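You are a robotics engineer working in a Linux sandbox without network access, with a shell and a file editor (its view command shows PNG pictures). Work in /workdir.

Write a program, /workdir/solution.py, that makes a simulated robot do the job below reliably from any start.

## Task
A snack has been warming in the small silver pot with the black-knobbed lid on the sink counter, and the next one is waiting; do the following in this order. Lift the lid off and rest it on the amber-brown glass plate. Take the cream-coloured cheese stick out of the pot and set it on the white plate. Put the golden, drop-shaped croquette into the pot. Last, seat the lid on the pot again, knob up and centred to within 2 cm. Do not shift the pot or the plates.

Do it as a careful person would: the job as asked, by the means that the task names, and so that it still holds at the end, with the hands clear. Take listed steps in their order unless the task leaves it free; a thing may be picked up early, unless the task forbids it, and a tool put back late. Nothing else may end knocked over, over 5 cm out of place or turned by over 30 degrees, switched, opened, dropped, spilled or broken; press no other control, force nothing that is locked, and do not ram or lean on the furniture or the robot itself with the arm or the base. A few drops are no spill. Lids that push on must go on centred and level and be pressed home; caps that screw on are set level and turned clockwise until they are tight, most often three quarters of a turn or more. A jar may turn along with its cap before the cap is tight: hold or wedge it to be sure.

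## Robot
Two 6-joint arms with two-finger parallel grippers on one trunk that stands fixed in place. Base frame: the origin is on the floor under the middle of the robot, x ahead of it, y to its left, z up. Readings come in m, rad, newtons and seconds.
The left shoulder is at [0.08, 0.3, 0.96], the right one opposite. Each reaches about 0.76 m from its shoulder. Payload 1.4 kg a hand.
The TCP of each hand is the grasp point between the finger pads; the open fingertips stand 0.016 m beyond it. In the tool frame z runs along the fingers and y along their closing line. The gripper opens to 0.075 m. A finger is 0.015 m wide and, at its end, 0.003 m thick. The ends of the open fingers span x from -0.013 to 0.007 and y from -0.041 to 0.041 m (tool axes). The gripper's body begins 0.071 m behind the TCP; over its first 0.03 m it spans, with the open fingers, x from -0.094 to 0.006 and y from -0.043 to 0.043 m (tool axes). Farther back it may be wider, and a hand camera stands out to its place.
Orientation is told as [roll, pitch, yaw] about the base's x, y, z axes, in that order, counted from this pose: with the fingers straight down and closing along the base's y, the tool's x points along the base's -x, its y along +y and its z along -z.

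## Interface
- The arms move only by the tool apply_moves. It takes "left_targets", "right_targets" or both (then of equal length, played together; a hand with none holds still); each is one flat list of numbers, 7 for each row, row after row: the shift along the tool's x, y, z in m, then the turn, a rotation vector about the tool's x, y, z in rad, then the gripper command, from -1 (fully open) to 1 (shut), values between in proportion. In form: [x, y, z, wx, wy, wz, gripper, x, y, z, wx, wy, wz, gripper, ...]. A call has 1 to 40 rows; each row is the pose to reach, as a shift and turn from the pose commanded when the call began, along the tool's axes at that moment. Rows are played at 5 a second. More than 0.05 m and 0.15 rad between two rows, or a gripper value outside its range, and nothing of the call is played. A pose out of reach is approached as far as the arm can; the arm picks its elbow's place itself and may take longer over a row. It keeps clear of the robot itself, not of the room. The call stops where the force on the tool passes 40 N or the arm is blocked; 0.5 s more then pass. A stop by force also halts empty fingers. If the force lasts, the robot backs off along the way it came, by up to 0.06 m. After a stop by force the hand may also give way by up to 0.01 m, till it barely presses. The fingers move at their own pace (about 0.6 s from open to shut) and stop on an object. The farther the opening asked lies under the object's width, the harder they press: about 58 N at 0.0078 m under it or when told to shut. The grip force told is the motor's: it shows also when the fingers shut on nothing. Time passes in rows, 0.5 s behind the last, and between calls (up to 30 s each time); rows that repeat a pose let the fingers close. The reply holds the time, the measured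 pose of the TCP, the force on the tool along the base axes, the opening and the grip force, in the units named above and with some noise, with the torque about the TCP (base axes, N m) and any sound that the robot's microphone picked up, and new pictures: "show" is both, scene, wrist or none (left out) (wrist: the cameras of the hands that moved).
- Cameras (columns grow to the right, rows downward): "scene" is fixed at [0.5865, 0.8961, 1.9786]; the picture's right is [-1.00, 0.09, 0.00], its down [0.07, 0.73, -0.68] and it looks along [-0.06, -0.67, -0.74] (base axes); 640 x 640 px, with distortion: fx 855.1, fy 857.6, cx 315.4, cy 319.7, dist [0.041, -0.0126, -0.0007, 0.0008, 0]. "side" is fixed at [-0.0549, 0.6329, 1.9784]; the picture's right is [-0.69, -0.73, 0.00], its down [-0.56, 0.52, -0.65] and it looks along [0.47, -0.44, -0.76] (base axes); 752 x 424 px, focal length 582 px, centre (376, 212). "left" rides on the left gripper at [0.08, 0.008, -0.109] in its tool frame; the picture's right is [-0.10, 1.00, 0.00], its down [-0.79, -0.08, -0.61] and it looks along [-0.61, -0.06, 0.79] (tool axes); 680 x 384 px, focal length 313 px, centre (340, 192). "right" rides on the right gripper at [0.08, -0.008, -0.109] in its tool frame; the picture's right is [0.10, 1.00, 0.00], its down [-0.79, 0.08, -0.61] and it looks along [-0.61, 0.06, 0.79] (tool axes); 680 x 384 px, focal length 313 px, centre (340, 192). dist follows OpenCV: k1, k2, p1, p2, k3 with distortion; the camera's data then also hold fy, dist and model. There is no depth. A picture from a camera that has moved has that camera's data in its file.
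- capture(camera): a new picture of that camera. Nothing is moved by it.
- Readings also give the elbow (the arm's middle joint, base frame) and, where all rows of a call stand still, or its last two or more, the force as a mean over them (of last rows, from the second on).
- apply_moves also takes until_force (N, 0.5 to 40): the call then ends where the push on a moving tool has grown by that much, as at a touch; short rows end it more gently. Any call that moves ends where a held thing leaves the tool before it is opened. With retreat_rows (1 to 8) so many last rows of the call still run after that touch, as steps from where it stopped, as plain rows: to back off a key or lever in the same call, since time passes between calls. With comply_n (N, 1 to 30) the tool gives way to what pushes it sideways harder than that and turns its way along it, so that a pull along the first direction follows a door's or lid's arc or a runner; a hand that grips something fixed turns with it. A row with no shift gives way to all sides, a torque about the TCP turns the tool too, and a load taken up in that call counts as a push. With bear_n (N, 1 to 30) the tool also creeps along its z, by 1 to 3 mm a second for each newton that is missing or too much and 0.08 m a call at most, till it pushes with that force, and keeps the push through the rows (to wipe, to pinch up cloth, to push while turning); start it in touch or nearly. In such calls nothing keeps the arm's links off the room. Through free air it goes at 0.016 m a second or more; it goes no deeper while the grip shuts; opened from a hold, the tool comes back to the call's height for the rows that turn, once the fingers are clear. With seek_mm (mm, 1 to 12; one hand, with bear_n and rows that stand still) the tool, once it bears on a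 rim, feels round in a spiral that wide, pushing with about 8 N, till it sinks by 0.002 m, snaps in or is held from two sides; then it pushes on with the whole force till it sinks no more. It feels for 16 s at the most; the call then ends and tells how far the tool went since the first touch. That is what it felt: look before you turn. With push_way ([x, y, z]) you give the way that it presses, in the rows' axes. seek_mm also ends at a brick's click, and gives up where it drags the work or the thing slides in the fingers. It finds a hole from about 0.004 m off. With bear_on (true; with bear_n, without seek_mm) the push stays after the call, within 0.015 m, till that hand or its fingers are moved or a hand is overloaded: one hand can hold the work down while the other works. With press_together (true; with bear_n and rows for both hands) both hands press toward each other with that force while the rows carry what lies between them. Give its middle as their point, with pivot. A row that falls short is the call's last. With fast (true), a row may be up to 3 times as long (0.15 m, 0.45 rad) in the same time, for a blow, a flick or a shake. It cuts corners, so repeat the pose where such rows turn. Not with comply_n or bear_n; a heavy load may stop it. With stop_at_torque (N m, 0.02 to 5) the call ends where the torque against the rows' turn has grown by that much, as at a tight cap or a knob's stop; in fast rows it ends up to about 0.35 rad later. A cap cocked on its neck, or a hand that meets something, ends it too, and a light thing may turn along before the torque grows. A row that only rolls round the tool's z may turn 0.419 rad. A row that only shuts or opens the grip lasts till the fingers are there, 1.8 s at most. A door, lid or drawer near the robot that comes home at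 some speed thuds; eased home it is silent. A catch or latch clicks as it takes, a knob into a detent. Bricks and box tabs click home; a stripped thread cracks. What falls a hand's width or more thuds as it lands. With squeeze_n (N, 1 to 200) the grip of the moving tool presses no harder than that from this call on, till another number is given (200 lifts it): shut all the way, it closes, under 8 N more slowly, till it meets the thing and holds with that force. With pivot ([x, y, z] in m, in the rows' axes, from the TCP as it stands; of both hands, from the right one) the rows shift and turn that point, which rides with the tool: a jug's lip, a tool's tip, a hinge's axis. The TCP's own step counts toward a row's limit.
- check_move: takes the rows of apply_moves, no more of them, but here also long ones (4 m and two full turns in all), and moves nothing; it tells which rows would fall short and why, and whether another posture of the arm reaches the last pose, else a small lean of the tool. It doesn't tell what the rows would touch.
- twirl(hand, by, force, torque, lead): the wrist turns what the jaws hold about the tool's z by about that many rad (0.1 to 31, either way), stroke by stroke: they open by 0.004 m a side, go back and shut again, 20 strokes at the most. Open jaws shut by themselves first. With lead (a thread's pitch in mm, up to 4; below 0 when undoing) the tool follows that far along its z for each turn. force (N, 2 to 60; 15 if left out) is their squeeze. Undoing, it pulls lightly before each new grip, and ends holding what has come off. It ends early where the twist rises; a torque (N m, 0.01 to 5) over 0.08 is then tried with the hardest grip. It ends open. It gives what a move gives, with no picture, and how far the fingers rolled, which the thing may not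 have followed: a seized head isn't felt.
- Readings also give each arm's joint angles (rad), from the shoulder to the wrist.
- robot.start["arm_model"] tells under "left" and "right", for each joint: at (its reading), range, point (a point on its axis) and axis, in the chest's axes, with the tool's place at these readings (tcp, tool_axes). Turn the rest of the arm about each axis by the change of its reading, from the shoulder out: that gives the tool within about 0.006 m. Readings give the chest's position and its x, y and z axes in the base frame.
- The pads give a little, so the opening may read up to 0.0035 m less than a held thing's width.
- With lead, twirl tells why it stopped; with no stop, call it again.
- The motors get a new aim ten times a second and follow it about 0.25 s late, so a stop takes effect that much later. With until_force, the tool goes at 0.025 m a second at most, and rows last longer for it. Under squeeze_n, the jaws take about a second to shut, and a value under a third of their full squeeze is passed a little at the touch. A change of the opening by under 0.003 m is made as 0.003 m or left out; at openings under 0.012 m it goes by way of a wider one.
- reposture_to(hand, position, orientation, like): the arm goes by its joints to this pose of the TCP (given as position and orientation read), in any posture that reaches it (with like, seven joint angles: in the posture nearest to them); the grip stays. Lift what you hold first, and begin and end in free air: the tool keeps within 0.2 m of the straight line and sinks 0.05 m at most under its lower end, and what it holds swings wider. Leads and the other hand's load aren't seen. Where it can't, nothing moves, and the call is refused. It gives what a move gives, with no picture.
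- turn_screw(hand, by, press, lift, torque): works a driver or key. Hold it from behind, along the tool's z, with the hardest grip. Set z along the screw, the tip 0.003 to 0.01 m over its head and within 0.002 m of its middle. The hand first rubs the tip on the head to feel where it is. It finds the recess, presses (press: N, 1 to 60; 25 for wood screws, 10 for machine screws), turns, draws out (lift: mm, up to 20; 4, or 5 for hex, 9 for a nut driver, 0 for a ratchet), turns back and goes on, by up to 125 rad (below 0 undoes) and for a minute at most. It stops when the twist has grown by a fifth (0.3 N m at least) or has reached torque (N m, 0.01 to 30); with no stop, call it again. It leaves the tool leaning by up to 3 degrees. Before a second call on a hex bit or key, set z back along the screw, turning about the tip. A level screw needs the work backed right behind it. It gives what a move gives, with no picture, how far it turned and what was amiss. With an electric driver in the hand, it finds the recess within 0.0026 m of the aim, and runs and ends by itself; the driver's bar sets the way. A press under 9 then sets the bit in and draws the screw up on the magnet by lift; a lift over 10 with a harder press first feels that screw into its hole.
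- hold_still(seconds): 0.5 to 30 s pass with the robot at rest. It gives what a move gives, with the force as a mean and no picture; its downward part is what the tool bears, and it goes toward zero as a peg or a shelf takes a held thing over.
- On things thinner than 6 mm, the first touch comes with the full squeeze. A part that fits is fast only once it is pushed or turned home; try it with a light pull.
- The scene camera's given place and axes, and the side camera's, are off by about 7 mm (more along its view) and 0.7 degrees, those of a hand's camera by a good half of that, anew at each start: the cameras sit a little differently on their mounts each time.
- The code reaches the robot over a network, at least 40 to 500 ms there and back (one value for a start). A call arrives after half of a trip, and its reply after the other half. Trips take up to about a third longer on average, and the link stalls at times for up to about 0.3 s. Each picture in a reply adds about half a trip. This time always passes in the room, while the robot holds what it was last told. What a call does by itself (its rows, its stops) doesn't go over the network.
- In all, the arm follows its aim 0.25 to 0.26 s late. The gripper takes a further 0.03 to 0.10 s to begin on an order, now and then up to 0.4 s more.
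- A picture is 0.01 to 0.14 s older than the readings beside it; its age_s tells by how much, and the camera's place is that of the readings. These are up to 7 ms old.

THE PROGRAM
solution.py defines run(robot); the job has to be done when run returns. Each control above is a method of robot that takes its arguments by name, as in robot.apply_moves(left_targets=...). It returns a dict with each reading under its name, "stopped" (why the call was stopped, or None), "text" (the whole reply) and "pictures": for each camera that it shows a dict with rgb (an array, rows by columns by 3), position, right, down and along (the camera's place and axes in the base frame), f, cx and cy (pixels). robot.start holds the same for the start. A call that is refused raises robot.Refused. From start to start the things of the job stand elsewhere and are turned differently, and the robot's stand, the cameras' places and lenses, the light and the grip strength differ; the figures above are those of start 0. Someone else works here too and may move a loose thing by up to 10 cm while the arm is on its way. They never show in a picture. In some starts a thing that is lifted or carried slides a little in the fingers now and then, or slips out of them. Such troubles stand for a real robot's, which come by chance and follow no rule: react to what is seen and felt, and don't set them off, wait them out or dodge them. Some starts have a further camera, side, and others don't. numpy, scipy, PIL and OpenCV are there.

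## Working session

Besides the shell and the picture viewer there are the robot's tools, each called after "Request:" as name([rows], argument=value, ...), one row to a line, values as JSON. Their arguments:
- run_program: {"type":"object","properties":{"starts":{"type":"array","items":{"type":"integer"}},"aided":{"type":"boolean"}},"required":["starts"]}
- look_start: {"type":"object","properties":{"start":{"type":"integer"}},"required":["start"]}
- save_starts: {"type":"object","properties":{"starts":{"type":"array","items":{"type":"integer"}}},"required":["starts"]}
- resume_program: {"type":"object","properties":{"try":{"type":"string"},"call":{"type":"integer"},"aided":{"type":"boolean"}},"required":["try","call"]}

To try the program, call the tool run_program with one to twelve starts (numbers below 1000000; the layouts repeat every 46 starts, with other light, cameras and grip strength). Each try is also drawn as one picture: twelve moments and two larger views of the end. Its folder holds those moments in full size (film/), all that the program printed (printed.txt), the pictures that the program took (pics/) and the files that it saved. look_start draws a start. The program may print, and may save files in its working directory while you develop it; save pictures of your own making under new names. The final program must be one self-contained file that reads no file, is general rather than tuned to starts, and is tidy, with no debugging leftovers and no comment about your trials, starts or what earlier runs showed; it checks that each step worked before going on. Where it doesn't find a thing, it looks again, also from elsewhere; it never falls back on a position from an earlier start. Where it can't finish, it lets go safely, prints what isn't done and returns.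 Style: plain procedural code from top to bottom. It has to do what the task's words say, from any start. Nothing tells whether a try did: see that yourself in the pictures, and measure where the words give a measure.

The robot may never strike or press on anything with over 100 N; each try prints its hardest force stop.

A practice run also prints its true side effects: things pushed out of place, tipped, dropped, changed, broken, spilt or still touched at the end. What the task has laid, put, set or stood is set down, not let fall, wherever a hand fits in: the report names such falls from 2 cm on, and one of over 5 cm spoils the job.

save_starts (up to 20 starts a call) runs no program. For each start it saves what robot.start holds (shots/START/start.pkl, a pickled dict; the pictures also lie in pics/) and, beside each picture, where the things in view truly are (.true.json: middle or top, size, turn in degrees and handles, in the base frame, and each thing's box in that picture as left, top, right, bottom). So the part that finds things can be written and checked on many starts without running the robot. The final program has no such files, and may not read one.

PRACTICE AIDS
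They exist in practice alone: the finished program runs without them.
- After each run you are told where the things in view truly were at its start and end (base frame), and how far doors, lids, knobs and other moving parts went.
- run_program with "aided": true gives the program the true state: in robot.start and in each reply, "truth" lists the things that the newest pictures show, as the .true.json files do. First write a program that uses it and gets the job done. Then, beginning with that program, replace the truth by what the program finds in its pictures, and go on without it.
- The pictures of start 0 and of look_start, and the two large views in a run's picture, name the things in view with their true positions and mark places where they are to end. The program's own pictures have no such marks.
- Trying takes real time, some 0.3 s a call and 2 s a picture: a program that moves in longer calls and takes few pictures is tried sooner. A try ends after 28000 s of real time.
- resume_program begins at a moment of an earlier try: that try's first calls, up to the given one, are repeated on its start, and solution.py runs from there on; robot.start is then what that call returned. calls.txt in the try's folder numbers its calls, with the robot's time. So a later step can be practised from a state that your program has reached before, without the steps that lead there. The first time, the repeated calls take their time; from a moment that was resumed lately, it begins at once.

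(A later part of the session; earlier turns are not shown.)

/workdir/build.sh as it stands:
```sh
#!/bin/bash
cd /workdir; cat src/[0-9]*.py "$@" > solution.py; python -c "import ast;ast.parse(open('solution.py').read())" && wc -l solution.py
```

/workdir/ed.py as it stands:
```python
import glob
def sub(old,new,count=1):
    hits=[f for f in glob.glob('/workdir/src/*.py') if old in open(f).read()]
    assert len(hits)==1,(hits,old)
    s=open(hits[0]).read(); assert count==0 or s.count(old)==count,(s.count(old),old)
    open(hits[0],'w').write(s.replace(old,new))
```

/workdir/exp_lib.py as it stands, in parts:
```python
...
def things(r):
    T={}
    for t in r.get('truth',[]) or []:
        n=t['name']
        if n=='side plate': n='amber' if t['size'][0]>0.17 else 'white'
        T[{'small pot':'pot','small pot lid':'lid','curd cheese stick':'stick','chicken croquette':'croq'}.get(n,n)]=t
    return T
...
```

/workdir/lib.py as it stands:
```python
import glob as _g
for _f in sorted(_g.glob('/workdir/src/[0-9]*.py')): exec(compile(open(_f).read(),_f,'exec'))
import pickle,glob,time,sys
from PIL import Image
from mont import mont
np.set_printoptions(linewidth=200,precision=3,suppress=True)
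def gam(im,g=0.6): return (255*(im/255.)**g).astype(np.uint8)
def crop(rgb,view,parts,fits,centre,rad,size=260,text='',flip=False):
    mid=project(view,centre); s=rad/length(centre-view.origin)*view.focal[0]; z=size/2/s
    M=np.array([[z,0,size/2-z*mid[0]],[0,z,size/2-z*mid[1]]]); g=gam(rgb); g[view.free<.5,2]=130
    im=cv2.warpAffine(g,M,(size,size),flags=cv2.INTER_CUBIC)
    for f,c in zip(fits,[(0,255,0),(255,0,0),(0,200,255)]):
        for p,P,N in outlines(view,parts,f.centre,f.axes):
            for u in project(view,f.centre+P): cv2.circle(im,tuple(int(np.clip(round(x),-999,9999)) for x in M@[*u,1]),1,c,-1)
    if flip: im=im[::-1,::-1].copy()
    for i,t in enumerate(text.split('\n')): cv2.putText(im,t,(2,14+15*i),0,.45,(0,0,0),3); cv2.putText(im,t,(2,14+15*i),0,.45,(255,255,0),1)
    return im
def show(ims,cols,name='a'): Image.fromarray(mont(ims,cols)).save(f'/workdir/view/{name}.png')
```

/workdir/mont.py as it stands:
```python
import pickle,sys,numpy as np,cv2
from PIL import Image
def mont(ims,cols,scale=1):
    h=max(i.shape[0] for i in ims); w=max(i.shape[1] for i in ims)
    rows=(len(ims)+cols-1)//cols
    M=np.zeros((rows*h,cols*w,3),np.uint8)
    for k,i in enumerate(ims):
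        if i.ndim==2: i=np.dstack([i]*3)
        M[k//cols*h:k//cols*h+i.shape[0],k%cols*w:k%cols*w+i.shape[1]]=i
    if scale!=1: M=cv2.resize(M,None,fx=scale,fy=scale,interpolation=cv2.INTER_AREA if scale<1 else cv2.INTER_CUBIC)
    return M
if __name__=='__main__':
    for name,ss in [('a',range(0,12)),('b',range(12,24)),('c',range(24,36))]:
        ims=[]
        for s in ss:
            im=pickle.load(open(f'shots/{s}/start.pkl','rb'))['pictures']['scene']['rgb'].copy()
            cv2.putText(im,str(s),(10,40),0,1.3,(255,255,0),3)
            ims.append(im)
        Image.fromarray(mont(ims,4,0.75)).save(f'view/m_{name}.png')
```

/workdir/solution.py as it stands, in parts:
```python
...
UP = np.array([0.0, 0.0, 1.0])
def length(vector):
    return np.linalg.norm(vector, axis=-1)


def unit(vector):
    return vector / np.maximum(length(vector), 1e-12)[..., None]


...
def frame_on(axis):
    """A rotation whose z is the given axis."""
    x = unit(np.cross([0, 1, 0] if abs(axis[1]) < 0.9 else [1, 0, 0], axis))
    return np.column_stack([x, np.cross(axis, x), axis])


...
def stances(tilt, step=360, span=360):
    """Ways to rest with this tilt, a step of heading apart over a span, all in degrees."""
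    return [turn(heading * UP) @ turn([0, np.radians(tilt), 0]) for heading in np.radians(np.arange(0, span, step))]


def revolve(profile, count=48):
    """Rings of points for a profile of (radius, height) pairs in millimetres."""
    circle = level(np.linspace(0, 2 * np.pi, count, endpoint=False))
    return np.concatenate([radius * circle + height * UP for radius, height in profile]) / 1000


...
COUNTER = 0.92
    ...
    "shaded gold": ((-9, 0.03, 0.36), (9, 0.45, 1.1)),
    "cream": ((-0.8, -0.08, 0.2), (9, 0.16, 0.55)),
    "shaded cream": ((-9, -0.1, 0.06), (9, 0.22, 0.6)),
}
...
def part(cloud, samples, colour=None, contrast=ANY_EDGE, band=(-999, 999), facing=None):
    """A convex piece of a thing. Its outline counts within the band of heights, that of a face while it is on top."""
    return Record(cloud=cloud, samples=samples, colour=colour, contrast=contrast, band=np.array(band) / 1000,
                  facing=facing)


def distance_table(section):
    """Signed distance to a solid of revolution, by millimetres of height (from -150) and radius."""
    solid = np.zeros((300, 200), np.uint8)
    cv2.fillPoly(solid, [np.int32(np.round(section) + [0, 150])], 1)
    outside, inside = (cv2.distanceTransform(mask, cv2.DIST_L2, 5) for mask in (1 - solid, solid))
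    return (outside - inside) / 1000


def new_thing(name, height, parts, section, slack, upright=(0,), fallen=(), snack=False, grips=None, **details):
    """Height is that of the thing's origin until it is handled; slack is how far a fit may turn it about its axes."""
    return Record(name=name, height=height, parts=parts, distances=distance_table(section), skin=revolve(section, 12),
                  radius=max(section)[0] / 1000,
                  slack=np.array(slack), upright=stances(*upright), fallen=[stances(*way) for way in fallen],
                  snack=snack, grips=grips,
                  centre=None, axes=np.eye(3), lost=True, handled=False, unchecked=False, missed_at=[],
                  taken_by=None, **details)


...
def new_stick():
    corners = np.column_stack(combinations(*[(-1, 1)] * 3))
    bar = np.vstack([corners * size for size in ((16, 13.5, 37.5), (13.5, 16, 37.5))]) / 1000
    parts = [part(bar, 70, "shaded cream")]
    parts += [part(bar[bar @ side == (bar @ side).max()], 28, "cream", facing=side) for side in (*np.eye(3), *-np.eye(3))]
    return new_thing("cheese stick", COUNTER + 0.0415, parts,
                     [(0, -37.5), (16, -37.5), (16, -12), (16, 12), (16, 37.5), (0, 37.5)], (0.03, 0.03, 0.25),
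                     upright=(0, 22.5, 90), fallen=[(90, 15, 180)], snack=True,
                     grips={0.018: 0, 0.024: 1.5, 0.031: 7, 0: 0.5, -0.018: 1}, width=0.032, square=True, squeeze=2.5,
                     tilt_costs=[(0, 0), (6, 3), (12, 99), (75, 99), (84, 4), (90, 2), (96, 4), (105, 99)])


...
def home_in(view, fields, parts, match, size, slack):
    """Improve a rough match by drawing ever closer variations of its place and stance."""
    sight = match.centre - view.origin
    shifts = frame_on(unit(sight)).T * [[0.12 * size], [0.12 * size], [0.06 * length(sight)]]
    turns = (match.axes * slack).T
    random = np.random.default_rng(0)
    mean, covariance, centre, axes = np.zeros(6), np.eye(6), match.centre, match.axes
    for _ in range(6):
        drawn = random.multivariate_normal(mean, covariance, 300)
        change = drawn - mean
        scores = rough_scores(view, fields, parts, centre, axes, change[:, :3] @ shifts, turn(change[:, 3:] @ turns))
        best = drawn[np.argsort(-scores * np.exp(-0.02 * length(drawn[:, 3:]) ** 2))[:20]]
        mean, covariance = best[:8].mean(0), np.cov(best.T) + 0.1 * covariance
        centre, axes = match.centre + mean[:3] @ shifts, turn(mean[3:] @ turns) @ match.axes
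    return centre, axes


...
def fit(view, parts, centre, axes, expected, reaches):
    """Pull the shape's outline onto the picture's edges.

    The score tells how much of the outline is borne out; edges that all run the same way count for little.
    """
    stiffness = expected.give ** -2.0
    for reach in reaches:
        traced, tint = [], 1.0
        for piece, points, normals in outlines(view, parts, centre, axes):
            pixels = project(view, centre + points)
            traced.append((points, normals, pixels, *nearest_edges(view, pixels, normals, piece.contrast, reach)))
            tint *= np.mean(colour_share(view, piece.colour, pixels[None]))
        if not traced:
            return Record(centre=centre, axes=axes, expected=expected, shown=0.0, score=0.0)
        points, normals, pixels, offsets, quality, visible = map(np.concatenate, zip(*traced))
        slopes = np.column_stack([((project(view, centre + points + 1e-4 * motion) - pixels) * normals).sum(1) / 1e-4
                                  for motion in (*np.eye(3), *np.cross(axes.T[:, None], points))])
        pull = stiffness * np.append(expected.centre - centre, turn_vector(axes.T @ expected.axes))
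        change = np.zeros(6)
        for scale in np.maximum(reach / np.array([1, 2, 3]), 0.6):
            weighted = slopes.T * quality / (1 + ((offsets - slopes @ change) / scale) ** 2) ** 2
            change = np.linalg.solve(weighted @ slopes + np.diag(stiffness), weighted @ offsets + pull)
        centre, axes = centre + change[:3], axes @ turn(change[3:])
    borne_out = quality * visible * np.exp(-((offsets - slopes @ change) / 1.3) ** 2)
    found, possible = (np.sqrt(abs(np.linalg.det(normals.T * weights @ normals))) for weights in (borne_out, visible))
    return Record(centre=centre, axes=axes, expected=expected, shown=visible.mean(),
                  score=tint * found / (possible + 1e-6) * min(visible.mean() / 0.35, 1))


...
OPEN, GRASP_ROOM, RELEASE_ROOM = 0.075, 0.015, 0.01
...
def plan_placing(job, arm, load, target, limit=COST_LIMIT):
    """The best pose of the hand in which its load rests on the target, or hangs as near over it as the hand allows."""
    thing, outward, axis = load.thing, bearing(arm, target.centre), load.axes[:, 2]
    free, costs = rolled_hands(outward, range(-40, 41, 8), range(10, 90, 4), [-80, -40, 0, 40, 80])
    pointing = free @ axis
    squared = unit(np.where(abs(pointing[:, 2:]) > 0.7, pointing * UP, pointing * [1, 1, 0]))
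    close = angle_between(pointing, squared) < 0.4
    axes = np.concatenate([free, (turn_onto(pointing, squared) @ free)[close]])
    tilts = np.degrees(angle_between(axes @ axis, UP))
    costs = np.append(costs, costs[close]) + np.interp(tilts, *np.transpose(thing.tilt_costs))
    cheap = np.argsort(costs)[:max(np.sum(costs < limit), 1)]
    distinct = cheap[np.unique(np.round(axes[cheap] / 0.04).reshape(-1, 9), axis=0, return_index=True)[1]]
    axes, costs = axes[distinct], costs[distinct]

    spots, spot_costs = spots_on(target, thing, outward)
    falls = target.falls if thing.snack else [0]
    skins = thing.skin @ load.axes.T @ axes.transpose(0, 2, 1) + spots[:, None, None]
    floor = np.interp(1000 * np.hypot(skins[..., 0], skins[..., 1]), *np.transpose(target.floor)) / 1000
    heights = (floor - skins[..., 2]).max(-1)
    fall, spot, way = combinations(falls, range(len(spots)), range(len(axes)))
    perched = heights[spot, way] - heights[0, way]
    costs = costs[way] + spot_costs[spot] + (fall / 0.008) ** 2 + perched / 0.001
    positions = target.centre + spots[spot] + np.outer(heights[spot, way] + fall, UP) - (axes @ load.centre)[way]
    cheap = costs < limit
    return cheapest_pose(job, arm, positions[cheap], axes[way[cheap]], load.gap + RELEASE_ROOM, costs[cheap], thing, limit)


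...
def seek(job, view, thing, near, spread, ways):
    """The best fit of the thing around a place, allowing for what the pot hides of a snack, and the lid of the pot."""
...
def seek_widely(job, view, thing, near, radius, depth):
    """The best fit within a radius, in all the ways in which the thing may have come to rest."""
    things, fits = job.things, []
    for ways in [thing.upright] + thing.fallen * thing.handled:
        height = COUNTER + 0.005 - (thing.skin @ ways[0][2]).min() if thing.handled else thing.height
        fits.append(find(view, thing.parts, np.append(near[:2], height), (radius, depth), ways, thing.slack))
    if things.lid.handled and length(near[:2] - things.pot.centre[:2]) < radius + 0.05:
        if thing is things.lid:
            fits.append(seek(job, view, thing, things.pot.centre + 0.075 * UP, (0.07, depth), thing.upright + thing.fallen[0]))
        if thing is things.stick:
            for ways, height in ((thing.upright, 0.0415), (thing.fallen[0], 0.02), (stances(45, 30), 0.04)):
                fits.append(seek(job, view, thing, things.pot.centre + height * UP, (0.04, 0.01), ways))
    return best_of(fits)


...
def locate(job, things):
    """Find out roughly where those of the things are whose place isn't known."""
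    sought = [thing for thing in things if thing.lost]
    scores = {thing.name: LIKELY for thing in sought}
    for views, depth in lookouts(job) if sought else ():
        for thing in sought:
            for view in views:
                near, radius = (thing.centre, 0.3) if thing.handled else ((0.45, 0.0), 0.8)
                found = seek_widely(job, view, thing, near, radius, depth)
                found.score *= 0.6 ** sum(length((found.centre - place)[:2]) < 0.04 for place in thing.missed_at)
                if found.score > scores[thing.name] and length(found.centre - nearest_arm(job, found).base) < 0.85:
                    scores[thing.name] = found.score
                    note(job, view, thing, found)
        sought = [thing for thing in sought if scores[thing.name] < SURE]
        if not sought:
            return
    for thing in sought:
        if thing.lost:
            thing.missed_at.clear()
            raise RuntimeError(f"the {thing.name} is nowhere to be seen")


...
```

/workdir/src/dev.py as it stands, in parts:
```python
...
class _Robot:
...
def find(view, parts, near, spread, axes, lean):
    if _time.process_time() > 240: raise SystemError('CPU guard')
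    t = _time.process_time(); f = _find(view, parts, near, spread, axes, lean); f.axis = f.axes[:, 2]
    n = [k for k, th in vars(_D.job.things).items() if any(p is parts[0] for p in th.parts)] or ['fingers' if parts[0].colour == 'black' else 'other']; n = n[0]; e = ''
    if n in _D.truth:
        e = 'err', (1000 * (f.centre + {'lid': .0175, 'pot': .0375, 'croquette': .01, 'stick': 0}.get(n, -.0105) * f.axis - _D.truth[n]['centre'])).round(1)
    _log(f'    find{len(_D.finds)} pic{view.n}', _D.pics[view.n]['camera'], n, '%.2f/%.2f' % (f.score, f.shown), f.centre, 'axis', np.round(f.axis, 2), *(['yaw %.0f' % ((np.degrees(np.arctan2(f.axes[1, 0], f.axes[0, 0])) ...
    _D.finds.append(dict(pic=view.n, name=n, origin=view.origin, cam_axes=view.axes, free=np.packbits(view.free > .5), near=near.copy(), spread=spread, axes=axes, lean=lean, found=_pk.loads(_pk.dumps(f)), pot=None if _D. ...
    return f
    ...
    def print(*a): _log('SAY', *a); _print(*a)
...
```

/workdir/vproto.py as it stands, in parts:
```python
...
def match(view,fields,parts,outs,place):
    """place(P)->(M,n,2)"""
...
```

```bash
cd /workdir && cat > e1.py <<'EOF'
from ed import sub
sub('"cream": ((-0.8, -0.08, 0.2), (9, 0.16, 0.55)),','"cream": ((-0.8, -0.1, 0.15), (9, 0.11, 0.45)),')
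sub('"shaded cream": ((-9, -0.1, 0.06), (9, 0.22, 0.6)),','"shaded cream": ((-9, -0.12, 0.06), (9, 0.11, 0.37)),')
sub('''    parts = [part(bar, 70, "shaded cream")]
    parts += [part(bar[bar @ side == (bar @ side).max()], 28, "cream", facing=side) for side in (*np.eye(3), *-np.eye(3))]
    return new_thing("cheese stick", COUNTER + 0.0415, parts,
''','''    faces = [part(bar[bar @ side == (bar @ side).max()], 28, "cream", facing=side)
             for side in (*np.eye(3), *-np.eye(3))]
    return new_thing("cheese stick", COUNTER + 0.0415, [part(bar, 70, "shaded cream"), *faces],
''')
sub('''load.gap + RELEASE_ROOM, costs[cheap], thing, limit)''','''load.gap + RELEASE_ROOM, costs[cheap],
                         thing, limit)''')
sub('''            fits.append(seek(job, view, thing, things.pot.centre + 0.075 * UP, (0.07, depth), thing.upright + thing.fallen[0]))
''','''            on_rim = things.pot.centre + things.pot.brim * UP
            fits.append(seek(job, view, thing, on_rim, (0.07, depth), thing.upright + thing.fallen[0]))
''')
sub('''    sight = match.centre - view.origin
    shifts = frame_on(unit(sight)).T * [[0.12 * size], [0.12 * size], [0.06 * length(sight)]]''','''    ray = match.centre - view.origin
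    shifts = frame_on(unit(ray)).T * [[0.12 * size], [0.12 * size], [0.06 * length(ray)]]''')
sub('(found.centre - place)[:2]) < 0.04 for place in','(found.centre - spot)[:2]) < 0.04 for spot in')
sub('expected=expected, shown=0.0, score=0.0)','expected=expected, score=0.0)')
sub('''    return Record(centre=centre, axes=axes, expected=expected, shown=visible.mean(),
''','''    return Record(centre=centre, axes=axes, expected=expected,
''')
sub("'%.2f/%.2f' % (f.score, f.shown)","'%.2f/-' % f.score")
sub('''    """Height is that of the thing's origin until it is handled; slack is how far a fit may turn it about its axes."""
    return Record(name=name, height=height, parts=parts, distances=distance_table(section), skin=revolve(section, 12),
                  radius=max(section)[0] / 1000,
                  slack=np.array(slack), upright=stances(*upright), fallen=[stances(*way) for way in fallen],
                  snack=snack, grips=grips,
                  centre=None, axes=np.eye(3), lost=True, handled=False, unchecked=False, missed_at=[],
                  taken_by=None, **details)
''','''    """A thing's shape and what is known of it so far.

    Height is that of its origin until it is handled; slack is how far a fit may turn it about its axes. Grips are the
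    places along its axis where it may be taken, each with a cost; tilt_costs rate how it is set down, by degrees of
    tilt. What receives a thing has a floor and a brim, the leeway to its sides and the falls that are allowed into it.
    """
    return Record(name=name, height=height, parts=parts, distances=distance_table(section), skin=revolve(section, 12),
                  radius=max(section)[0] / 1000, slack=np.array(slack), upright=stances(*upright),
                  fallen=[stances(*way) for way in fallen], snack=snack, grips=grips, **details,
                  centre=None, axes=np.eye(3), lost=True, handled=False, unchecked=False, missed_at=[], taken_by=None)
''')
EOF
python e1.py; ./build.sh; awk 'length>120{print FILENAME": "FNR": "length}' solution.py; python - <<'EOF'
import re
s=open('/workdir/solution.py').read()
print([s[:m.start()].count('\n') for m in re.finditer(r'\n{4,}',s)],[s[:m.start()].count('\n') for m in re.finditer(r'[^\n]\n\n?def ',s) ], repr(s[-30:]))
EOF
cp solution.py /tmp/final_v1.py; OMP_NUM_THREADS=1 python t_plan.py 1 | cut -c1-100
```

```text
1365 solution.py
[] [848] 'steps:\n        print("Done.")\n'
 1 r c 1.6/ 0.0 | l p48 r  0/p48 r -0 g24 w50 c 6.2/ 0.5 r 5/53 off20 t 0 z 10 | r p44 r  0/p46 r  0
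```

Request:
run_program(starts=[36,37,38,39,40,41,42,43,44,45])

```text
start 36: the program ran to its end; ended at 218 s after 121 calls; force stops 0; side effects: none; picture: runs/023_start36/film.png
truly, at the start (base frame, m): small pot lid middle [0.52, -0.091, 1.022], turned -89.0 degrees; side plate middle [0.5, -0.324, 0.932], turned -85.0 degrees; side plate middle [0.689, 0.137, 0.934], turned 112.0 degrees; chicken croquette middle [0.434, 0.155, 0.948], turned -60.0 degrees; small pot middle [0.52, -0.088, 0.958], turned 1.0 degrees; steel beaker middle [0.564, -0.262, 0.604], turned -89.0 degrees; enamel pot middle [0.564, -0.267, 0.56], turned -84.0 degrees; drinking glass middle [0.734, -0.291, 0.97], turned -89.0 degrees
truly, at the end (base frame, m): small pot lid middle [0.521, -0.089, 1.013], turned -78.0 degrees; side plate middle [0.5, -0.324, 0.932], turned -85.0 degrees; curd cheese stick middle [0.667, 0.144, 0.964], turned -104.0 degrees; side plate middle [0.689, 0.137, 0.934], turned 112.0 degrees; chicken croquette middle [0.527, -0.088, 0.952], turned -86.0 degrees; small pot middle [0.523, -0.089, 0.958], turned 2.0 degrees
Done.

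start 37: the program ran to its end; ended at 223 s after 124 calls; force stops 0; side effects: none; picture: runs/023_start37/film.png
truly, at the start (base frame, m): small pot lid middle [0.586, 0.036, 1.022], turned -84.0 degrees; side plate middle [0.585, -0.214, 0.932], turned -20.0 degrees; curd cheese stick middle [0.583, 0.06, 0.961], turned -84.0 degrees; side plate middle [0.612, 0.393, 0.934], turned 25.0 degrees; chicken croquette middle [0.496, 0.243, 0.948], turned -86.0 degrees; small pot middle [0.585, 0.039, 0.958], turned 6.0 degrees; steel beaker middle [0.643, -0.131, 0.604], turned -84.0 degrees; drinking glass middle [0.828, -0.26, 0.97], turned -84.0 degrees; enamel pot middle [0.644, -0.135, 0.56], turned -79.0 degrees
truly, at the end (base frame, m): small pot lid middle [0.583, 0.04, 1.013], turned -72.0 degrees; side plate middle [0.585, -0.214, 0.932], turned -20.0 degrees; curd cheese stick middle [0.607, 0.392, 0.964], turned -80.0 degrees; side plate middle [0.612, 0.393, 0.934], turned 25.0 degrees; chicken croquette middle [0.614, 0.025, 0.952], turned -104.0 degrees; small pot middle [0.585, 0.04, 0.958], turned 6.0 degrees
Done.

start 38: the program ran to its end; ended at 351 s after 170 calls; force stops 0; side effects: none; picture: runs/023_start38/film.png
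truly, at the start (base frame, m): small pot lid middle [0.536, 0.002, 1.022], turned -91.0 degrees; side plate middle [0.513, -0.252, 0.932], turned 99.0 degrees; curd cheese stick middle [0.536, 0.026, 0.961], turned -91.0 degrees; side plate middle [0.64, 0.263, 0.934], turned 129.0 degrees; chicken croquette middle [0.447, 0.193, 0.948], turned 151.0 degrees; small pot middle [0.536, 0.005, 0.958], turned -1.0 degrees; steel beaker middle [0.572, -0.171, 0.604], turned -91.0 degrees; enamel pot middle [0.572, -0.176, 0.56], turned -86.0 degrees; drinking glass middle [0.739, -0.322, 0.97], turned -91.0 degrees
truly, at the end (base frame, m): small pot lid middle [0.534, 0.004, 1.013], turned -84.0 degrees; side plate middle [0.513, -0.252, 0.932], turned 99.0 degrees; curd cheese stick middle [0.614, 0.266, 0.964], turned -93.0 degrees; side plate middle [0.64, 0.263, 0.934], turned 129.0 degrees; chicken croquette middle [0.562, -0.014, 0.952], turned 138.0 degrees; small pot middle [0.536, 0.005, 0.958], turned -1.0 degrees
Setback: stopped in row 5 (right hand): the held thing left the tool; the commanded pose is now the measured one.
Setback: stopped in row 4 (right hand): the held thing left the tool; the commanded pose is now the measured one.
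Done.

start 39: the program ran to its end; ended at 278 s after 167 calls; force stops 0; side effects: none; picture: runs/023_start39/film.png
truly, at the start (base frame, m): small pot lid middle [0.55, -0.033, 1.022], turned -85.0 degrees; side plate middle [0.544, -0.272, 0.932], turned -179.0 degrees; curd cheese stick middle [0.548, -0.009, 0.961], turned -85.0 degrees; side plate middle [0.681, 0.227, 0.934], turned -87.0 degrees; chicken croquette middle [0.48, 0.078, 0.948], turned 96.0 degrees; small pot middle [0.55, -0.029, 0.958], turned 5.0 degrees; steel beaker middle [0.605, -0.2, 0.604], turned -85.0 degrees
truly, at the end (base frame, m): small pot lid middle [0.551, -0.03, 1.013], turned -86.0 degrees; side plate middle [0.544, -0.272, 0.932], turned -179.0 degrees; curd cheese stick middle [0.655, 0.232, 0.964], turned -97.0 degrees; side plate middle [0.681, 0.227, 0.934], turned -87.0 degrees; chicken croquette middle [0.576, -0.047, 0.952], turned 88.0 degrees; small pot middle [0.552, -0.029, 0.958], turned 4.0 degrees
The lid has to be taken once more to get to its place.
The lid has to be taken once more to get to its place.
Done.

start 40: the program ran to its end; ended at 261 s after 159 calls; force stops 0; side effects: none; picture: runs/023_start40/film.png
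truly, at the start (base frame, m): small pot lid middle [0.473, 0.006, 1.022], turned -94.0 degrees; side plate middle [0.44, -0.224, 0.932], turned 7.0 degrees; curd cheese stick middle [0.474, 0.029, 0.961], turned -94.0 degrees; side plate middle [0.597, 0.303, 0.934], turned -10.0 degrees; chicken croquette middle [0.515, 0.118, 0.948], turned -85.0 degrees; small pot middle [0.473, 0.009, 0.958], turned -4.0 degrees
truly, at the end (base frame, m): small pot lid middle [0.475, 0.008, 1.013], turned -97.0 degrees; side plate middle [0.44, -0.225, 0.932], turned 7.0 degrees; curd cheese stick middle [0.586, 0.31, 0.964], turned -89.0 degrees; side plate middle [0.598, 0.309, 0.934], turned -12.0 degrees; chicken croquette middle [0.489, 0.0, 0.952], turned -83.0 degrees; small pot middle [0.476, 0.008, 0.958], turned -3.0 degrees; drinking glass middle [0.662, -0.327, 0.97], turned -94.0 degrees; drinking glass middle [0.669, -0.211, 0.97], turned -94.0 degrees
The lid has to be taken once more to get to its place.
The lid has to be taken once more to get to its place.
Done.

start 41: the program ran to its end; ended at 214 s after 121 calls; force stops 0; side effects: none; picture: runs/023_start41/film.png
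truly, at the start (base frame, m): small pot lid middle [0.563, 0.045, 1.022], turned -89.0 degrees; side plate middle [0.569, -0.251, 0.932], turned 1.0 degrees; side plate middle [0.695, 0.36, 0.934], turned -134.0 degrees; chicken croquette middle [0.462, 0.279, 0.948], turned -148.0 degrees; small pot middle [0.563, 0.048, 0.958], turned 1.0 degrees
truly, at the end (base frame, m): small pot lid middle [0.563, 0.049, 1.013], turned -76.0 degrees; side plate middle [0.569, -0.251, 0.932], turned 1.0 degrees; curd cheese stick middle [0.675, 0.366, 0.964], turned -84.0 degrees; side plate middle [0.695, 0.36, 0.934], turned -134.0 degrees; chicken croquette middle [0.578, 0.043, 0.952], turned -172.0 degrees; small pot middle [0.564, 0.049, 0.958], turned 2.0 degrees
Done.

start 42: the program ran to its end; ended at 250 s after 132 calls; force stops 0; side effects: none; picture: runs/023_start42/film.png
truly, at the start (base frame, m): small pot lid middle [0.588, 0.088, 1.022], turned -88.0 degrees; side plate middle [0.58, -0.234, 0.932], turned 105.0 degrees; curd cheese stick middle [0.587, 0.111, 0.961], turned -88.0 degrees; side plate middle [0.696, 0.354, 0.934], turned 113.0 degrees; chicken croquette middle [0.507, 0.305, 0.948], turned 35.0 degrees; small pot middle [0.588, 0.091, 0.958], turned 2.0 degrees
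truly, at the end (base frame, m): small pot lid middle [0.585, 0.09, 1.013], turned -85.0 degrees; side plate middle [0.581, -0.234, 0.932], turned 105.0 degrees; curd cheese stick middle [0.688, 0.355, 0.964], turned -85.0 degrees; side plate middle [0.696, 0.354, 0.934], turned 113.0 degrees; chicken croquette middle [0.622, 0.076, 0.952], turned 4.0 degrees; small pot middle [0.587, 0.091, 0.958], turned 1.0 degrees
Done.

start 43: the program ran to its end; ended at 276 s after 147 calls; force stops 0; side effects: none; picture: runs/023_start43/film.png
truly, at the start (base frame, m): small pot lid middle [0.571, -0.063, 1.022], turned -91.0 degrees; side plate middle [0.546, -0.294, 0.932], turned -106.0 degrees; curd cheese stick middle [0.571, -0.039, 0.961], turned -91.0 degrees; side plate middle [0.678, 0.284, 0.934], turned -113.0 degrees; chicken croquette middle [0.485, 0.159, 0.948], turned 126.0 degrees; small pot middle [0.571, -0.059, 0.958], turned -1.0 degrees; steel beaker middle [0.609, -0.235, 0.604], turned -91.0 degrees
truly, at the end (base frame, m): small pot lid middle [0.57, -0.06, 1.013], turned -78.0 degrees; side plate middle [0.546, -0.294, 0.932], turned -106.0 degrees; curd cheese stick middle [0.673, 0.285, 0.964], turned -93.0 degrees; side plate middle [0.678, 0.284, 0.934], turned -113.0 degrees; chicken croquette middle [0.585, -0.053, 0.952], turned 104.0 degrees; small pot middle [0.572, -0.059, 0.958], turned -1.0 degrees
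The lid has to be taken once more to get to its place.
Done.

start 44: the program ran to its end; ended at 199 s after 121 calls; force stops 0; side effects: none; picture: runs/023_start44/film.png
truly, at the start (base frame, m): small pot lid middle [0.479, -0.086, 1.022], turned -97.0 degrees; side plate middle [0.419, -0.397, 0.932], turned 179.0 degrees; curd cheese stick middle [0.482, -0.062, 0.961], turned -97.0 degrees; side plate middle [0.614, 0.145, 0.934], turned 20.0 degrees; chicken croquette middle [0.426, 0.048, 0.948], turned -140.0 degrees; small pot middle [0.48, -0.082, 0.958], turned -7.0 degrees; drinking glass middle [0.65, -0.428, 0.97], turned -97.0 degrees
truly, at the end (base frame, m): small pot lid middle [0.48, -0.083, 1.013], turned -84.0 degrees; side plate middle [0.419, -0.397, 0.932], turned 179.0 degrees; curd cheese stick middle [0.61, 0.147, 0.964], turned -106.0 degrees; side plate middle [0.614, 0.145, 0.934], turned 20.0 degrees; chicken croquette middle [0.481, -0.082, 0.952], turned -156.0 degrees; small pot middle [0.481, -0.082, 0.958], turned -7.0 degrees; drinking glass middle [0.664, -0.313, 0.97], turned -97.0 degrees; drinking glass middle [0.65, -0.428, 0.97], turned -97.0 degrees
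Done.

start 45: the program ran to its end; ended at 648 s after 295 calls; force stops 0; side effects: small pot was pushed out of place; picture: runs/023_start45/film.png
truly, at the start (base frame, m): small pot lid middle [0.63, -0.042, 1.022], turned -91.0 degrees; side plate middle [0.59, -0.27, 0.932], turned -98.0 degrees; curd cheese stick middle [0.63, -0.018, 0.961], turned -91.0 degrees; side plate middle [0.828, 0.182, 0.934], turned 92.0 degrees; chicken croquette middle [0.556, 0.133, 0.948], turned -2.0 degrees; small pot middle [0.63, -0.038, 0.958], turned -1.0 degrees; steel beaker middle [0.667, -0.214, 0.604], turned -91.0 degrees; enamel pot middle [0.667, -0.219, 0.56], turned -86.0 degrees; drinking glass middle [0.834, -0.365, 0.97], turned -91.0 degrees
truly, at the end (base frame, m): small pot lid middle [0.589, 0.03, 1.013], turned -90.0 degrees; side plate middle [0.591, -0.269, 0.932], turned -99.0 degrees; curd cheese stick middle [0.794, 0.191, 0.966], turned -108.0 degrees; side plate middle [0.826, 0.183, 0.934], turned 92.0 degrees; chicken croquette middle [0.619, 0.014, 0.952], turned 2.0 degrees; small pot middle [0.59, 0.03, 0.958], turned 6.0 degrees
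The cheese stick has to be taken once more to get to its place.
Setback: the cheese stick is no longer held properly.
Setback: the cheese stick is not where it was expected.
Setback: no way to set the cheese stick down as it is held.
Setback: no way to set the cheese stick down as it is held.
Setback: stopped in row 5 (left hand): the held thing left the tool; the commanded pose is now the measured one.
The lid has to be taken once more to get to its place.
Done.
```

View /workdir/runs/023_start45/film.png

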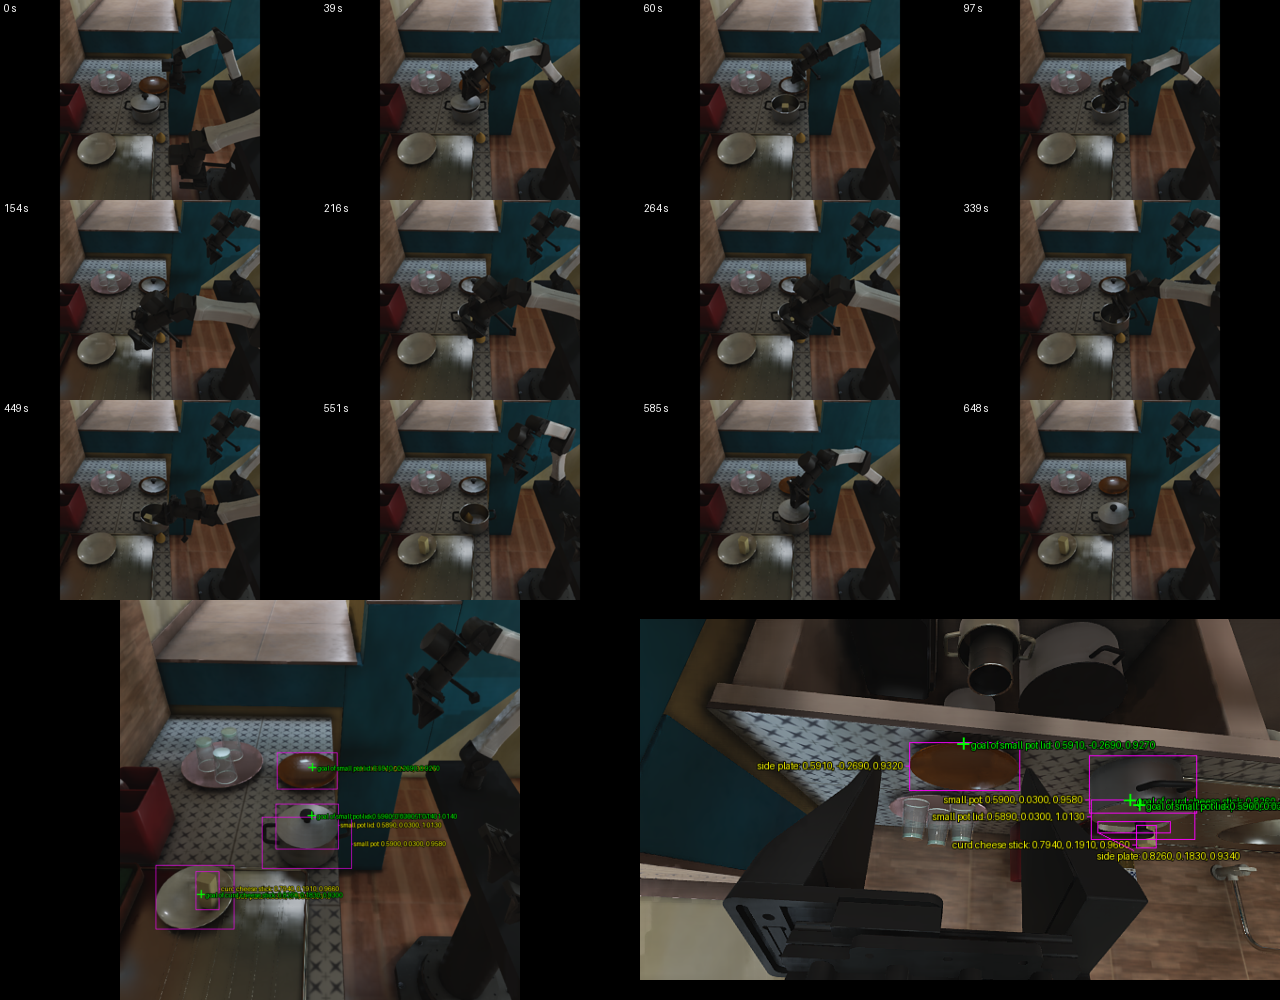

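```bash
cd /workdir; ls runs/023_start45/pics | grep png | tr '\n' ' '; sed -n 845,852p solution.py
```

```text
000_left.png 000_right.png 000_scene.png 000_side.png 006_scene.png 007_side.png 010_right.png 012_right.png 013_scene.png 014_left.png 015_side.png 017_right.png 020_right.png 029_scene.png 030_right.png 047_right.png 049_right.png 052_right.png 054_right.png 057_right.png 069_right.png 079_right.png 082_right.png 086_left.png 088_left.png 089_scene.png 090_right.png 091_side.png 093_left.png 095_left.png 098_left.png 101_left.png 110_scene.png 116_left.png 121_scene.png 122_side.png 125_left.png 128_left.png 130_left.png 131_scene.png 132_right.png 133_side.png 135_left.png 137_left.png 139_left.png 142_left.png 152_left.png 155_left.png 157_left.png 158_scene.png 159_right.png 160_side.png 162_left.png 164_left.png 166_left.png 168_left.png 182_left.png 184_left.png 186_left.png 187_scene.png 188_right.png 189_side.png 191_left.png 193_left.png 195_left.png 198_left.png 206_left.png 208_left.png 210_left.png 211_scene.png 212_right.png 213_side.png 215_left.png 217_left.png 219_left.png 221_left.png 223_left.png 226_left.png 234_scene.png 235_left.png 247_left.png 250_left.png 252_left.png 253_scene.png 254_right.png 255_side.png 257_left.png 259_left.png 265_scene.png 266_left.png 276_left.png 278_left.png 282_right.png 284_right.png 285_scene.png 286_left.png 287_side.png 289_right.png 291_right.png 301_scene.png 302_right.png 311_right.png 313_right.png 315_right.png 323_right.png 332_right.png         travel(job, arm, arm.base + RESTING_PLACE, hand_axes(0.0, RESTING_PITCH))
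        arm.parked = True


# ----------------------------------------------------------------------------------------------- looking

def take_picture(job, camera):
    return new_view(job.robot.capture(camera=camera)["pictures"][camera])
```

```bash
cd /workdir && ./build.sh src/dev.py
```

```text
1442 solution.py
```

Request:
run_program(starts=[45,91,38,39,40,43], aided=true)

```text
start 45: the program ran to its end; ended at 307 s after 157 calls; force stops 0; side effects: none; picture: runs/024_start45/film.png
truly, at the start (base frame, m): small pot lid middle [0.63, -0.042, 1.022], turned -91.0 degrees; side plate middle [0.59, -0.27, 0.932], turned -98.0 degrees; curd cheese stick middle [0.63, -0.018, 0.961], turned -91.0 degrees; side plate middle [0.828, 0.182, 0.934], turned 92.0 degrees; chicken croquette middle [0.556, 0.133, 0.948], turned -2.0 degrees; small pot middle [0.63, -0.038, 0.958], turned -1.0 degrees; steel beaker middle [0.667, -0.214, 0.604], turned -91.0 degrees; enamel pot middle [0.667, -0.219, 0.56], turned -86.0 degrees; drinking glass middle [0.834, -0.365, 0.97], turned -91.0 degrees
truly, at the end (base frame, m): small pot lid middle [0.628, -0.038, 1.013], turned -88.0 degrees; side plate middle [0.592, -0.269, 0.932], turned -99.0 degrees; curd cheese stick middle [0.798, 0.188, 0.964], turned -9.0 degrees; side plate middle [0.828, 0.182, 0.934], turned 92.0 degrees; chicken croquette middle [0.66, -0.025, 0.952], turned -20.0 degrees; small pot middle [0.63, -0.038, 0.958], turned -2.0 degrees
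The cheese stick has to be taken once more to get to its place.
Done.

start 91: the program ran to its end; ended at 284 s after 152 calls; force stops 0; side effects: none; picture: runs/024_start91/film.png
truly, at the start (base frame, m): small pot lid middle [0.63, -0.042, 1.022], turned -91.0 degrees; side plate middle [0.59, -0.27, 0.932], turned -98.0 degrees; curd cheese stick middle [0.63, -0.018, 0.961], turned -91.0 degrees; side plate middle [0.828, 0.182, 0.934], turned 92.0 degrees; chicken croquette middle [0.556, 0.133, 0.948], turned -2.0 degrees; small pot middle [0.63, -0.038, 0.958], turned -1.0 degrees; steel beaker middle [0.667, -0.214, 0.604], turned -91.0 degrees; enamel pot middle [0.667, -0.219, 0.56], turned -86.0 degrees; drinking glass middle [0.834, -0.365, 0.97], turned -91.0 degrees; drinking glass middle [0.836, -0.249, 0.97], turned -91.0 degrees
truly, at the end (base frame, m): small pot lid middle [0.627, -0.039, 1.013], turned -88.0 degrees; side plate middle [0.591, -0.269, 0.932], turned -99.0 degrees; curd cheese stick middle [0.844, 0.18, 0.947], turned -8.0 degrees; side plate middle [0.828, 0.182, 0.934], turned 92.0 degrees; chicken croquette middle [0.651, -0.025, 0.952], turned -19.0 degrees; small pot middle [0.629, -0.039, 0.958], turned -1.0 degrees
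The cheese stick has to be taken once more to get to its place.
Done.

start 38: the program ran to its end; ended at 295 s after 145 calls; force stops 0; side effects: none; picture: runs/024_start38/film.png
truly, at the start (base frame, m): small pot lid middle [0.536, 0.002, 1.022], turned -91.0 degrees; side plate middle [0.513, -0.252, 0.932], turned 99.0 degrees; curd cheese stick middle [0.536, 0.026, 0.961], turned -91.0 degrees; side plate middle [0.64, 0.263, 0.934], turned 129.0 degrees; chicken croquette middle [0.447, 0.193, 0.948], turned 151.0 degrees; small pot middle [0.536, 0.005, 0.958], turned -1.0 degrees; steel beaker middle [0.572, -0.171, 0.604], turned -91.0 degrees; enamel pot middle [0.572, -0.176, 0.56], turned -86.0 degrees; drinking glass middle [0.739, -0.322, 0.97], turned -91.0 degrees
truly, at the end (base frame, m): small pot lid middle [0.537, 0.005, 1.013], turned -87.0 degrees; side plate middle [0.513, -0.252, 0.932], turned 99.0 degrees; curd cheese stick middle [0.616, 0.267, 0.964], turned -93.0 degrees; side plate middle [0.64, 0.263, 0.934], turned 129.0 degrees; chicken croquette middle [0.562, 0.02, 0.952], turned 130.0 degrees; small pot middle [0.539, 0.006, 0.958], turned -1.0 degrees
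The lid has to be taken once more to get to its place.
Done.

start 39: the program ran to its end; ended at 200 s after 119 calls; force stops 0; side effects: none; picture: runs/024_start39/film.png
truly, at the start (base frame, m): small pot lid middle [0.55, -0.033, 1.022], turned -85.0 degrees; side plate middle [0.544, -0.272, 0.932], turned -179.0 degrees; curd cheese stick middle [0.548, -0.009, 0.961], turned -85.0 degrees; side plate middle [0.681, 0.227, 0.934], turned -87.0 degrees; chicken croquette middle [0.48, 0.078, 0.948], turned 96.0 degrees; small pot middle [0.55, -0.029, 0.958], turned 5.0 degrees; steel beaker middle [0.605, -0.2, 0.604], turned -85.0 degrees
truly, at the end (base frame, m): small pot lid middle [0.551, -0.03, 1.013], turned -78.0 degrees; side plate middle [0.544, -0.272, 0.932], turned -179.0 degrees; curd cheese stick middle [0.681, 0.227, 0.964], turned -97.0 degrees; side plate middle [0.681, 0.227, 0.934], turned -87.0 degrees; chicken croquette middle [0.574, -0.044, 0.952], turned 90.0 degrees; small pot middle [0.552, -0.029, 0.958], turned 5.0 degrees
Done.

start 40: the program ran to its end; ended at 196 s after 120 calls; force stops 0; side effects: none; picture: runs/024_start40/film.png
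truly, at the start (base frame, m): small pot lid middle [0.473, 0.006, 1.022], turned -94.0 degrees; side plate middle [0.44, -0.224, 0.932], turned 7.0 degrees; curd cheese stick middle [0.474, 0.029, 0.961], turned -94.0 degrees; side plate middle [0.597, 0.303, 0.934], turned -10.0 degrees; chicken croquette middle [0.515, 0.118, 0.948], turned -85.0 degrees; small pot middle [0.473, 0.009, 0.958], turned -4.0 degrees
truly, at the end (base frame, m): small pot lid middle [0.473, 0.008, 1.013], turned -86.0 degrees; side plate middle [0.44, -0.224, 0.932], turned 7.0 degrees; curd cheese stick middle [0.58, 0.294, 0.964], turned -89.0 degrees; side plate middle [0.597, 0.303, 0.934], turned -10.0 degrees; chicken croquette middle [0.487, 0.001, 0.952], turned -94.0 degrees; small pot middle [0.475, 0.008, 0.958], turned -3.0 degrees; drinking glass middle [0.662, -0.327, 0.97], turned -94.0 degrees; drinking glass middle [0.669, -0.211, 0.97], turned -94.0 degrees
Done.

start 43: the program ran to its end; ended at 238 s after 126 calls; force stops 0; side effects: none; picture: runs/024_start43/film.png
truly, at the start (base frame, m): small pot lid middle [0.571, -0.063, 1.022], turned -91.0 degrees; side plate middle [0.546, -0.294, 0.932], turned -106.0 degrees; curd cheese stick middle [0.571, -0.039, 0.961], turned -91.0 degrees; side plate middle [0.678, 0.284, 0.934], turned -113.0 degrees; chicken croquette middle [0.485, 0.159, 0.948], turned 126.0 degrees; small pot middle [0.571, -0.059, 0.958], turned -1.0 degrees; steel beaker middle [0.609, -0.235, 0.604], turned -91.0 degrees
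truly, at the end (base frame, m): small pot lid middle [0.574, -0.059, 1.013], turned -78.0 degrees; side plate middle [0.546, -0.294, 0.932], turned -106.0 degrees; curd cheese stick middle [0.671, 0.286, 0.964], turned -93.0 degrees; side plate middle [0.678, 0.284, 0.934], turned -113.0 degrees; chicken croquette middle [0.605, -0.045, 0.952], turned 110.0 degrees; small pot middle [0.575, -0.058, 0.958], turned -2.0 degrees
Done.
```

```bash
cd /workdir && cat > rawpics.py <<'EOF'
from lib import *
d='runs/'+sys.argv[1]+'/pics/'; ims=[]
for n in sys.argv[2:]:
    f=glob.glob(d+'%03d_*.png'%int(n))[0]; im=gam(np.array(Image.open(f).convert('RGB')),.7)
    if 'left' in f or 'right' in f: im=im[::-1,::-1]
    if 'scene' in f: im=im[130:491]
    im=cv2.resize(im,(600,339),interpolation=cv2.INTER_AREA); cv2.putText(im,f.split('/')[-1][:-4],(4,18),0,.6,(255,255,0),2); ims.append(im)
show(ims,3)
EOF
python rawpics.py 023_start45 57 69 79 82 98 101 110 116 121 125 137 139
```

```text
(no output)
```

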